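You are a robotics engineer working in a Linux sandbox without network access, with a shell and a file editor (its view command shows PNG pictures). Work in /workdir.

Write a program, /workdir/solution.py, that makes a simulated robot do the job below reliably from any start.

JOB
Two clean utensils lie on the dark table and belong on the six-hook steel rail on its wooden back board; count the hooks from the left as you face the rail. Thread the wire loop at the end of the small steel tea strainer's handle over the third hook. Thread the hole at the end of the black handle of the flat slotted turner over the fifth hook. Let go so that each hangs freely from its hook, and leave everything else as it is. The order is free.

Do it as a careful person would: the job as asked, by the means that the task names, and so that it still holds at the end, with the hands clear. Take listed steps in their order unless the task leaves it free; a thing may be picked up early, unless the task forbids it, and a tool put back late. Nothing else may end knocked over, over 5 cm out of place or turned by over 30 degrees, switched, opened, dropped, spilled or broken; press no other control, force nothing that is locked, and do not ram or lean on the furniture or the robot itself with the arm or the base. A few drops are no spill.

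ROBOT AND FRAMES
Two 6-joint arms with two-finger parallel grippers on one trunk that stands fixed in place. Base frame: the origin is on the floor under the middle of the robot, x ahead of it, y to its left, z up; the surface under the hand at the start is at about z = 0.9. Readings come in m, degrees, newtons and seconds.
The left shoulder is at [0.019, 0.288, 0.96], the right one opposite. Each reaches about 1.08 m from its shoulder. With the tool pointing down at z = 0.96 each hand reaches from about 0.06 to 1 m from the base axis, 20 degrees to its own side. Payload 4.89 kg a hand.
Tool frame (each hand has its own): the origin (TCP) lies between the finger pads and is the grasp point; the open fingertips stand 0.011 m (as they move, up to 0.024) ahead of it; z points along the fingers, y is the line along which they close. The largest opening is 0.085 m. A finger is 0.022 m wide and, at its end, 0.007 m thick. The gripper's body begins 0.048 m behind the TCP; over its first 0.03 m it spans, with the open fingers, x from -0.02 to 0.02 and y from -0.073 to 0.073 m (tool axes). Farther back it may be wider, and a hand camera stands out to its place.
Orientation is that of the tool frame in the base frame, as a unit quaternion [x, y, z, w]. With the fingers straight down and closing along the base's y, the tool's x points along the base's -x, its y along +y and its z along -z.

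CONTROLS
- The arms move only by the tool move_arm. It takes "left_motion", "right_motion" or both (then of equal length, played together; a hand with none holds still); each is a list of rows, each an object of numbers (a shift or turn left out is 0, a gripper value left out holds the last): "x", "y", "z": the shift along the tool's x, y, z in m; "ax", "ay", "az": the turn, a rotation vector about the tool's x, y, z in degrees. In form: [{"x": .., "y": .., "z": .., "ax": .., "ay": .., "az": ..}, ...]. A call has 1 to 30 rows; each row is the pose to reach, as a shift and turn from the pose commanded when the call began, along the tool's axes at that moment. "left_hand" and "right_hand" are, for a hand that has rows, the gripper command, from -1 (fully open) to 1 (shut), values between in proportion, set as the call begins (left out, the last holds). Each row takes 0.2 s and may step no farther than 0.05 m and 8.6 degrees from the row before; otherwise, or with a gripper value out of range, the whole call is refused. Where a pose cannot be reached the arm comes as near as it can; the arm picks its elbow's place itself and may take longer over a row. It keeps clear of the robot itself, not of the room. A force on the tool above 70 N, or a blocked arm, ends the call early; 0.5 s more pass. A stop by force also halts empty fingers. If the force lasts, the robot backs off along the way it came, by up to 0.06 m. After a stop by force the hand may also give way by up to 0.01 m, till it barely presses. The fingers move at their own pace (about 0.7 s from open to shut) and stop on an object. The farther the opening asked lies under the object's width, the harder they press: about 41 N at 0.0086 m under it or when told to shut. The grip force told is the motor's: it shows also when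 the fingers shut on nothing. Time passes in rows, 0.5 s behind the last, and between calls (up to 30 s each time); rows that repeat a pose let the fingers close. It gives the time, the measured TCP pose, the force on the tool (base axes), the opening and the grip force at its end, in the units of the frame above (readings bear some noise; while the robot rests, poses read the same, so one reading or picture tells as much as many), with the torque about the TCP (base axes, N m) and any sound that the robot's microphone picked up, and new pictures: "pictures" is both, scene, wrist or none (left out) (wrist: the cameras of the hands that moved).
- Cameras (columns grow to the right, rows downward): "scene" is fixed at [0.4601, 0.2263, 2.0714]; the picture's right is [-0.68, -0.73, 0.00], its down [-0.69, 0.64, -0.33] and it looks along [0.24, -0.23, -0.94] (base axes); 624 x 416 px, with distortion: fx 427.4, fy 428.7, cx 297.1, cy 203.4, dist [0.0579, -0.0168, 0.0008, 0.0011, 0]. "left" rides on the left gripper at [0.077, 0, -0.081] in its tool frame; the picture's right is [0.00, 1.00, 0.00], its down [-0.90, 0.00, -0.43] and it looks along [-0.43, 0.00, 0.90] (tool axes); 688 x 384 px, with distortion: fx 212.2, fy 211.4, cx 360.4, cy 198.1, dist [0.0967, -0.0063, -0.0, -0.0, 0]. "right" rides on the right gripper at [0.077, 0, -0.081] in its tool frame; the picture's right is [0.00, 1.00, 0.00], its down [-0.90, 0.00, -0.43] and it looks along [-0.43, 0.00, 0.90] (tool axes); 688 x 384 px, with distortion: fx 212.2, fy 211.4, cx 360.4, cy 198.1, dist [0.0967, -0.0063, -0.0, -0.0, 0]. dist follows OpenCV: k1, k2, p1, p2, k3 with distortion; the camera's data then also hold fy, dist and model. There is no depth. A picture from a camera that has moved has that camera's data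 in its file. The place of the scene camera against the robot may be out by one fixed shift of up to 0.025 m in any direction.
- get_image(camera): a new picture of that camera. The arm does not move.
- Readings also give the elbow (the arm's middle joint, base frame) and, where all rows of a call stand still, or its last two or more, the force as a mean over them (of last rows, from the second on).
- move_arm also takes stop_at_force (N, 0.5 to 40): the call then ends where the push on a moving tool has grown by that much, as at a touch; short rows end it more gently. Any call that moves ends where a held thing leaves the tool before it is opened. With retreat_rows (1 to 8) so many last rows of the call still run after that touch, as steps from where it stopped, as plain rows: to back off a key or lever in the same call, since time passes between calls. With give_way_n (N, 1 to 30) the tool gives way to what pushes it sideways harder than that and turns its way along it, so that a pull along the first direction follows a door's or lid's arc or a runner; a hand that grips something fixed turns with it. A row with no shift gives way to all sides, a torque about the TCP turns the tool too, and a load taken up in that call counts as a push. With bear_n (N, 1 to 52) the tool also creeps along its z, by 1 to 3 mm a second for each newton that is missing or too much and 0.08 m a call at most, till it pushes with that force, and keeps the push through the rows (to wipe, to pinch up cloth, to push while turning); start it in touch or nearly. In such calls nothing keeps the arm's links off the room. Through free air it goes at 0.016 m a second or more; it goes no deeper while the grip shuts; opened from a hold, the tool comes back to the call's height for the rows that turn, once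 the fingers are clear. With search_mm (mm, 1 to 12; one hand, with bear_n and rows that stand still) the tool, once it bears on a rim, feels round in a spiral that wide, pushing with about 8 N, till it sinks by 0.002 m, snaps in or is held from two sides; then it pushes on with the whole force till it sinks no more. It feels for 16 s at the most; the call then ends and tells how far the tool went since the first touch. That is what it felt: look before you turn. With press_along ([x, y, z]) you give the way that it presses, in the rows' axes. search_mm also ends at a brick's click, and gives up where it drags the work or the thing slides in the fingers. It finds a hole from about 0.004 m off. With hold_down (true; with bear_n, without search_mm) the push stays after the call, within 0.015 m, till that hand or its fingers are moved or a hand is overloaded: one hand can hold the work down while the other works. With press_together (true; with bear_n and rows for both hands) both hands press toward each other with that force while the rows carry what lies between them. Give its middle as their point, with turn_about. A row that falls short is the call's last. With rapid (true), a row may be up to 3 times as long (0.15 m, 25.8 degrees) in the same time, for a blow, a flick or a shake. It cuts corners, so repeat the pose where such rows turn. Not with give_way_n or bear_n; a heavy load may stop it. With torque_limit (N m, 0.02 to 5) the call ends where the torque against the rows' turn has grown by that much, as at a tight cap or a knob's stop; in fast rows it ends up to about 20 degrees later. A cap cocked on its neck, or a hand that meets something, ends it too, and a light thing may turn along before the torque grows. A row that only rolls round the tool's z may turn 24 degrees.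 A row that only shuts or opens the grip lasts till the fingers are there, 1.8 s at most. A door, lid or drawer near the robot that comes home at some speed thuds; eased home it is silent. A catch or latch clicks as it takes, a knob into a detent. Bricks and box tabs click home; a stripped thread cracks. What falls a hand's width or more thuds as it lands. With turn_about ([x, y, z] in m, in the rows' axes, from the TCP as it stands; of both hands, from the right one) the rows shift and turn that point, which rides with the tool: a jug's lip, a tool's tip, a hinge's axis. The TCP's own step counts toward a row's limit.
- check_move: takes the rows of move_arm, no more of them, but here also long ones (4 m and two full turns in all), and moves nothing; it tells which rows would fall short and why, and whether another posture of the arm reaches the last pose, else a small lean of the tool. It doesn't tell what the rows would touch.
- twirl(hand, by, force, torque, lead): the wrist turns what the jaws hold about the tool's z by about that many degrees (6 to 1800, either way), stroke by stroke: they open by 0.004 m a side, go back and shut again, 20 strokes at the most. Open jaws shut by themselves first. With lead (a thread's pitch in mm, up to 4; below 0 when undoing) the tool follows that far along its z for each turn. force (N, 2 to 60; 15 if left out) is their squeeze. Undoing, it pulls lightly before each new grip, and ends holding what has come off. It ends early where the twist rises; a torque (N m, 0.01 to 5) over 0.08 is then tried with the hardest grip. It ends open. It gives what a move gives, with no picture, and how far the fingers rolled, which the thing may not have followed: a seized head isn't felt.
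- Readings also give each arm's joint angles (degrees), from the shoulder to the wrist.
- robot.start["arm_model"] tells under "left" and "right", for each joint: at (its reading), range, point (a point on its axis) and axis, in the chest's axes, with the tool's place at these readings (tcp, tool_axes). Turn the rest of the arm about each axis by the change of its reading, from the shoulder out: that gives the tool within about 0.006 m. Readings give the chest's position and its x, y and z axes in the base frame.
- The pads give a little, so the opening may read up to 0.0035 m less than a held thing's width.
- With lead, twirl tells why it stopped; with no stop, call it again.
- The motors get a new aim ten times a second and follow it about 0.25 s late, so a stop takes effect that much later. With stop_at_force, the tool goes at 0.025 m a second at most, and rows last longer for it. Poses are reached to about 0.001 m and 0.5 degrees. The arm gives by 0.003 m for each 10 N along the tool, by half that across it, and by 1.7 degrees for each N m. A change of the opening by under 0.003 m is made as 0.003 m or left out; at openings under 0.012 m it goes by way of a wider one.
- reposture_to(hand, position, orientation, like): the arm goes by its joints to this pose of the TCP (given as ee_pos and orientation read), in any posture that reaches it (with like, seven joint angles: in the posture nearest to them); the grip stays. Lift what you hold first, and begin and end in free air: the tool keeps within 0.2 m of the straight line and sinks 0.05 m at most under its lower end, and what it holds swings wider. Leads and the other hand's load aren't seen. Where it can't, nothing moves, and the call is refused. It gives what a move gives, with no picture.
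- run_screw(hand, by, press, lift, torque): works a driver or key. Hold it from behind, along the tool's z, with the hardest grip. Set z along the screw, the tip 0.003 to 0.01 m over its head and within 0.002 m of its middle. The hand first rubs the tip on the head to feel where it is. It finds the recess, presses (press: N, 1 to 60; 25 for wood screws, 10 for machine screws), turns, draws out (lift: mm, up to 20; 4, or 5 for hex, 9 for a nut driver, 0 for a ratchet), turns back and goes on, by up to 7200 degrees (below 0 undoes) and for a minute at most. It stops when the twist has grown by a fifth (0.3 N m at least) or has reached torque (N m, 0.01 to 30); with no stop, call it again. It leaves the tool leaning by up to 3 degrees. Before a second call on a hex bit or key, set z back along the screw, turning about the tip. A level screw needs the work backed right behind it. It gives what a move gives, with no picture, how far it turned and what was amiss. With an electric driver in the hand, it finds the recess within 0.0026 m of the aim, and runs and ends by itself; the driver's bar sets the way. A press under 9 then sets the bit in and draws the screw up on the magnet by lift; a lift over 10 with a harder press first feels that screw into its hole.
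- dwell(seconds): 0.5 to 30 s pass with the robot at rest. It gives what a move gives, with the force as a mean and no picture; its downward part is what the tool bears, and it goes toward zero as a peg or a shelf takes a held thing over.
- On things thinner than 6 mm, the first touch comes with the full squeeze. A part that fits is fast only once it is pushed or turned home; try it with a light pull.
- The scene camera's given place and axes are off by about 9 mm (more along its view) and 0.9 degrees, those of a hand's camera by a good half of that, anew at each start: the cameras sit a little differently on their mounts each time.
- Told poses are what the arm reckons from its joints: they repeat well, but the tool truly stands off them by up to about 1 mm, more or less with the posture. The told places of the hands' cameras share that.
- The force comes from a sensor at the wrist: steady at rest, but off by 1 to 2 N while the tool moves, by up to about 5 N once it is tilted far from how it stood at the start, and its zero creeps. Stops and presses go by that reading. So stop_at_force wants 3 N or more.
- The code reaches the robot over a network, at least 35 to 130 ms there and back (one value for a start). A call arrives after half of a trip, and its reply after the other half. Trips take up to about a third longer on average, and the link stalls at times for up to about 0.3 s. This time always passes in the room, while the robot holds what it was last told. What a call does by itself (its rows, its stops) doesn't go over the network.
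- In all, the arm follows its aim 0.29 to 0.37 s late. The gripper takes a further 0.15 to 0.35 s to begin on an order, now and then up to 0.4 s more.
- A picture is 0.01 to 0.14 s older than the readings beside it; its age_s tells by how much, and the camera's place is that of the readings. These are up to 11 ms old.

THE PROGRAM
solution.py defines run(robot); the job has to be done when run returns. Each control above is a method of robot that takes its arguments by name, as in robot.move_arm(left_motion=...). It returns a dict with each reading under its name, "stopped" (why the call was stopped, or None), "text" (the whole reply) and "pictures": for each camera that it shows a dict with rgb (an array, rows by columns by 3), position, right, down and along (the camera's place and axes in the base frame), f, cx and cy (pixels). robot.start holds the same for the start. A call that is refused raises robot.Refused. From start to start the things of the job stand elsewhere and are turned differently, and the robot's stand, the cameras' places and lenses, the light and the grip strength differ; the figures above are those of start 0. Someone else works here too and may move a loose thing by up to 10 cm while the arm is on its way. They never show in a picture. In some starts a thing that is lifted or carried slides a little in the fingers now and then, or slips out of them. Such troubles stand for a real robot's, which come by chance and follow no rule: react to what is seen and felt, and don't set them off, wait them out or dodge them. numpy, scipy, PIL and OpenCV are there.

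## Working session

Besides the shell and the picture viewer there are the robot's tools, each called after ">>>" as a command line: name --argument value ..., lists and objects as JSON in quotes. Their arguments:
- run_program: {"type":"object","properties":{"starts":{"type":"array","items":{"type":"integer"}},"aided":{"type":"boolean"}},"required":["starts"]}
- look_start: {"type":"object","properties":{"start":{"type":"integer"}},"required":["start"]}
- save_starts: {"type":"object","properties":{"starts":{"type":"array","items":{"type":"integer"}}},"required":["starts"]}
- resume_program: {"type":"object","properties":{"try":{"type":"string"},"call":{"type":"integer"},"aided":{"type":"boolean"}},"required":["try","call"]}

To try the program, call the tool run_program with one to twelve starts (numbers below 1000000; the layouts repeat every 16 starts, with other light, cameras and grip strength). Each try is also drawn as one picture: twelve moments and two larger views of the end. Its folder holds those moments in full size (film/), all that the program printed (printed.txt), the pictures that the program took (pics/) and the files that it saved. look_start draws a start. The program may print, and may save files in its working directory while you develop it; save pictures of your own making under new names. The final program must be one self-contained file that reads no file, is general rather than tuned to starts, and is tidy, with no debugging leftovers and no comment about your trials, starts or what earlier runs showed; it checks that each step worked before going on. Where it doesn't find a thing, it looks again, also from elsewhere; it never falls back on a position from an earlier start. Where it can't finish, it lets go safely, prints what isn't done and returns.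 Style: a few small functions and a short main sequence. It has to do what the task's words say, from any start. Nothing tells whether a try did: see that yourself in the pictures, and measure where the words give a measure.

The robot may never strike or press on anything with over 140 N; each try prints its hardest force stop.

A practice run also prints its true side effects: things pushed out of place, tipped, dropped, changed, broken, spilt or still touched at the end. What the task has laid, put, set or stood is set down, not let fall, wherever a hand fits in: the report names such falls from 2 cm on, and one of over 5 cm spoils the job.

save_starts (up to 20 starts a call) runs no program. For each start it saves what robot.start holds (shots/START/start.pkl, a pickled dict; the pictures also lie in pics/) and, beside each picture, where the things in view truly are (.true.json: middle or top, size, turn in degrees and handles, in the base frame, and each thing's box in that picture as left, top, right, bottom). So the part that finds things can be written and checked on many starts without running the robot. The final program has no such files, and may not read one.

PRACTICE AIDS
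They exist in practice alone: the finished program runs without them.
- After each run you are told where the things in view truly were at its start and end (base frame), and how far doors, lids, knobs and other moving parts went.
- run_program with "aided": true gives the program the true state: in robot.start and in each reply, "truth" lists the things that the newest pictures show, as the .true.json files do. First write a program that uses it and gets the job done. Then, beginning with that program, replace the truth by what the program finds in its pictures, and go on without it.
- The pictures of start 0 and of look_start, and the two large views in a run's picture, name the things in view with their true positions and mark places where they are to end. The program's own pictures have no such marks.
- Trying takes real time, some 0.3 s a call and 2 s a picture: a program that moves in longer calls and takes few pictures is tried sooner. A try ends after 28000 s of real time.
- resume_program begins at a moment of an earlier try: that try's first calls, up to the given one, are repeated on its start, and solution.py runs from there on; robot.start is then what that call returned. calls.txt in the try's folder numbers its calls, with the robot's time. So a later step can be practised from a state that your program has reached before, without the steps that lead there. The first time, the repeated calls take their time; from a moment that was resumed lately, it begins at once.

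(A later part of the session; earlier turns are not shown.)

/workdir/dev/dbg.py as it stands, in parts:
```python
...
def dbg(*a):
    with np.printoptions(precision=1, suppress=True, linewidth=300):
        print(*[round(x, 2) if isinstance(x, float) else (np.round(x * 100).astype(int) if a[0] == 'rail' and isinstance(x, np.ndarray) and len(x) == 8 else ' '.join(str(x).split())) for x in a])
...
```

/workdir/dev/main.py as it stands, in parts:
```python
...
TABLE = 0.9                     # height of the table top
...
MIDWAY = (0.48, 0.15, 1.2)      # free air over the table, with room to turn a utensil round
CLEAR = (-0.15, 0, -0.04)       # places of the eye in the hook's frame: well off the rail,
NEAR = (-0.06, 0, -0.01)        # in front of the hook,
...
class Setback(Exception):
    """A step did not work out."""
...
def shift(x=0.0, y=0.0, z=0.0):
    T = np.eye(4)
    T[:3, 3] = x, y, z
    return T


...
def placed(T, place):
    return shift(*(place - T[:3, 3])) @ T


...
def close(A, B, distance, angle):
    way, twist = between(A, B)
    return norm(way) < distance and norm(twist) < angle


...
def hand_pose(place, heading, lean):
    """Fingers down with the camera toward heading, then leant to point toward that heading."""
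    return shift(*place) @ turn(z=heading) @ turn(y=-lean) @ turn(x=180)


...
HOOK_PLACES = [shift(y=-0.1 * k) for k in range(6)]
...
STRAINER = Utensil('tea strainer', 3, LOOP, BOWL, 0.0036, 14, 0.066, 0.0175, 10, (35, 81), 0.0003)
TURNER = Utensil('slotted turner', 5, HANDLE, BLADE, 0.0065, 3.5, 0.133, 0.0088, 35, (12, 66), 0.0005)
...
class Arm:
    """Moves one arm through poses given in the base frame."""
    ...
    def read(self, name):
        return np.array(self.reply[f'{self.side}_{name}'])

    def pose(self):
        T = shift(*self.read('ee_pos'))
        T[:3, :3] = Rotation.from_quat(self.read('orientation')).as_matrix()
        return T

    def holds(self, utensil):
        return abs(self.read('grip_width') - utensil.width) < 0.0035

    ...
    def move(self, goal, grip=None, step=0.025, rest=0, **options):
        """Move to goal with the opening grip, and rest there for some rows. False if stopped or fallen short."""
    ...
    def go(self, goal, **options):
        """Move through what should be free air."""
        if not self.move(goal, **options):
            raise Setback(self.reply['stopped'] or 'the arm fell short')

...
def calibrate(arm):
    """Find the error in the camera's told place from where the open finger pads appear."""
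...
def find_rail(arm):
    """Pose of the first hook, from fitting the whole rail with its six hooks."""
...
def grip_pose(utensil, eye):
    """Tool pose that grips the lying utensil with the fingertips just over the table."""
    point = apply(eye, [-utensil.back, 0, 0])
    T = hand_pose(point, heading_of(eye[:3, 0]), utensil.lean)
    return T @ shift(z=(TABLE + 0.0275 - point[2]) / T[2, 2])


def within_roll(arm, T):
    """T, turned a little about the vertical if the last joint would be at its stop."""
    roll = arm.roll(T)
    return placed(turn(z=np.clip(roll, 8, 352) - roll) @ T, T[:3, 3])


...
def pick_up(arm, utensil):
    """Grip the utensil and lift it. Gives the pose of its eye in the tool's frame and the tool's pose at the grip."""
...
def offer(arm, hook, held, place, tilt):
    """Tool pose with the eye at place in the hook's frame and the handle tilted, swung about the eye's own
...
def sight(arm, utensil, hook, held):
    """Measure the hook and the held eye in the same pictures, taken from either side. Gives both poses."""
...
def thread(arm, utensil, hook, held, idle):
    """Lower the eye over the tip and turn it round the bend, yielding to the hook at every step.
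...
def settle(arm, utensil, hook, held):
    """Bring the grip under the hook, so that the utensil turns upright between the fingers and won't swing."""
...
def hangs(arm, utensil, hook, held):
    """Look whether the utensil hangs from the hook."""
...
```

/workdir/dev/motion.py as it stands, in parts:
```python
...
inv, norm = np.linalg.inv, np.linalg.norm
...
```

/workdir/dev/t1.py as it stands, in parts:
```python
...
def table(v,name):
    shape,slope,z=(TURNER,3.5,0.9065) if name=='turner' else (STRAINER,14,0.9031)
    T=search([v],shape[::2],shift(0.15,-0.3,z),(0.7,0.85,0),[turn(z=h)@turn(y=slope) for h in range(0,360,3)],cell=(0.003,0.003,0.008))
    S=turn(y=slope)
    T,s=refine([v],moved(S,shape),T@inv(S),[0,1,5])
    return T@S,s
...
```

View /workdir/view/a.png

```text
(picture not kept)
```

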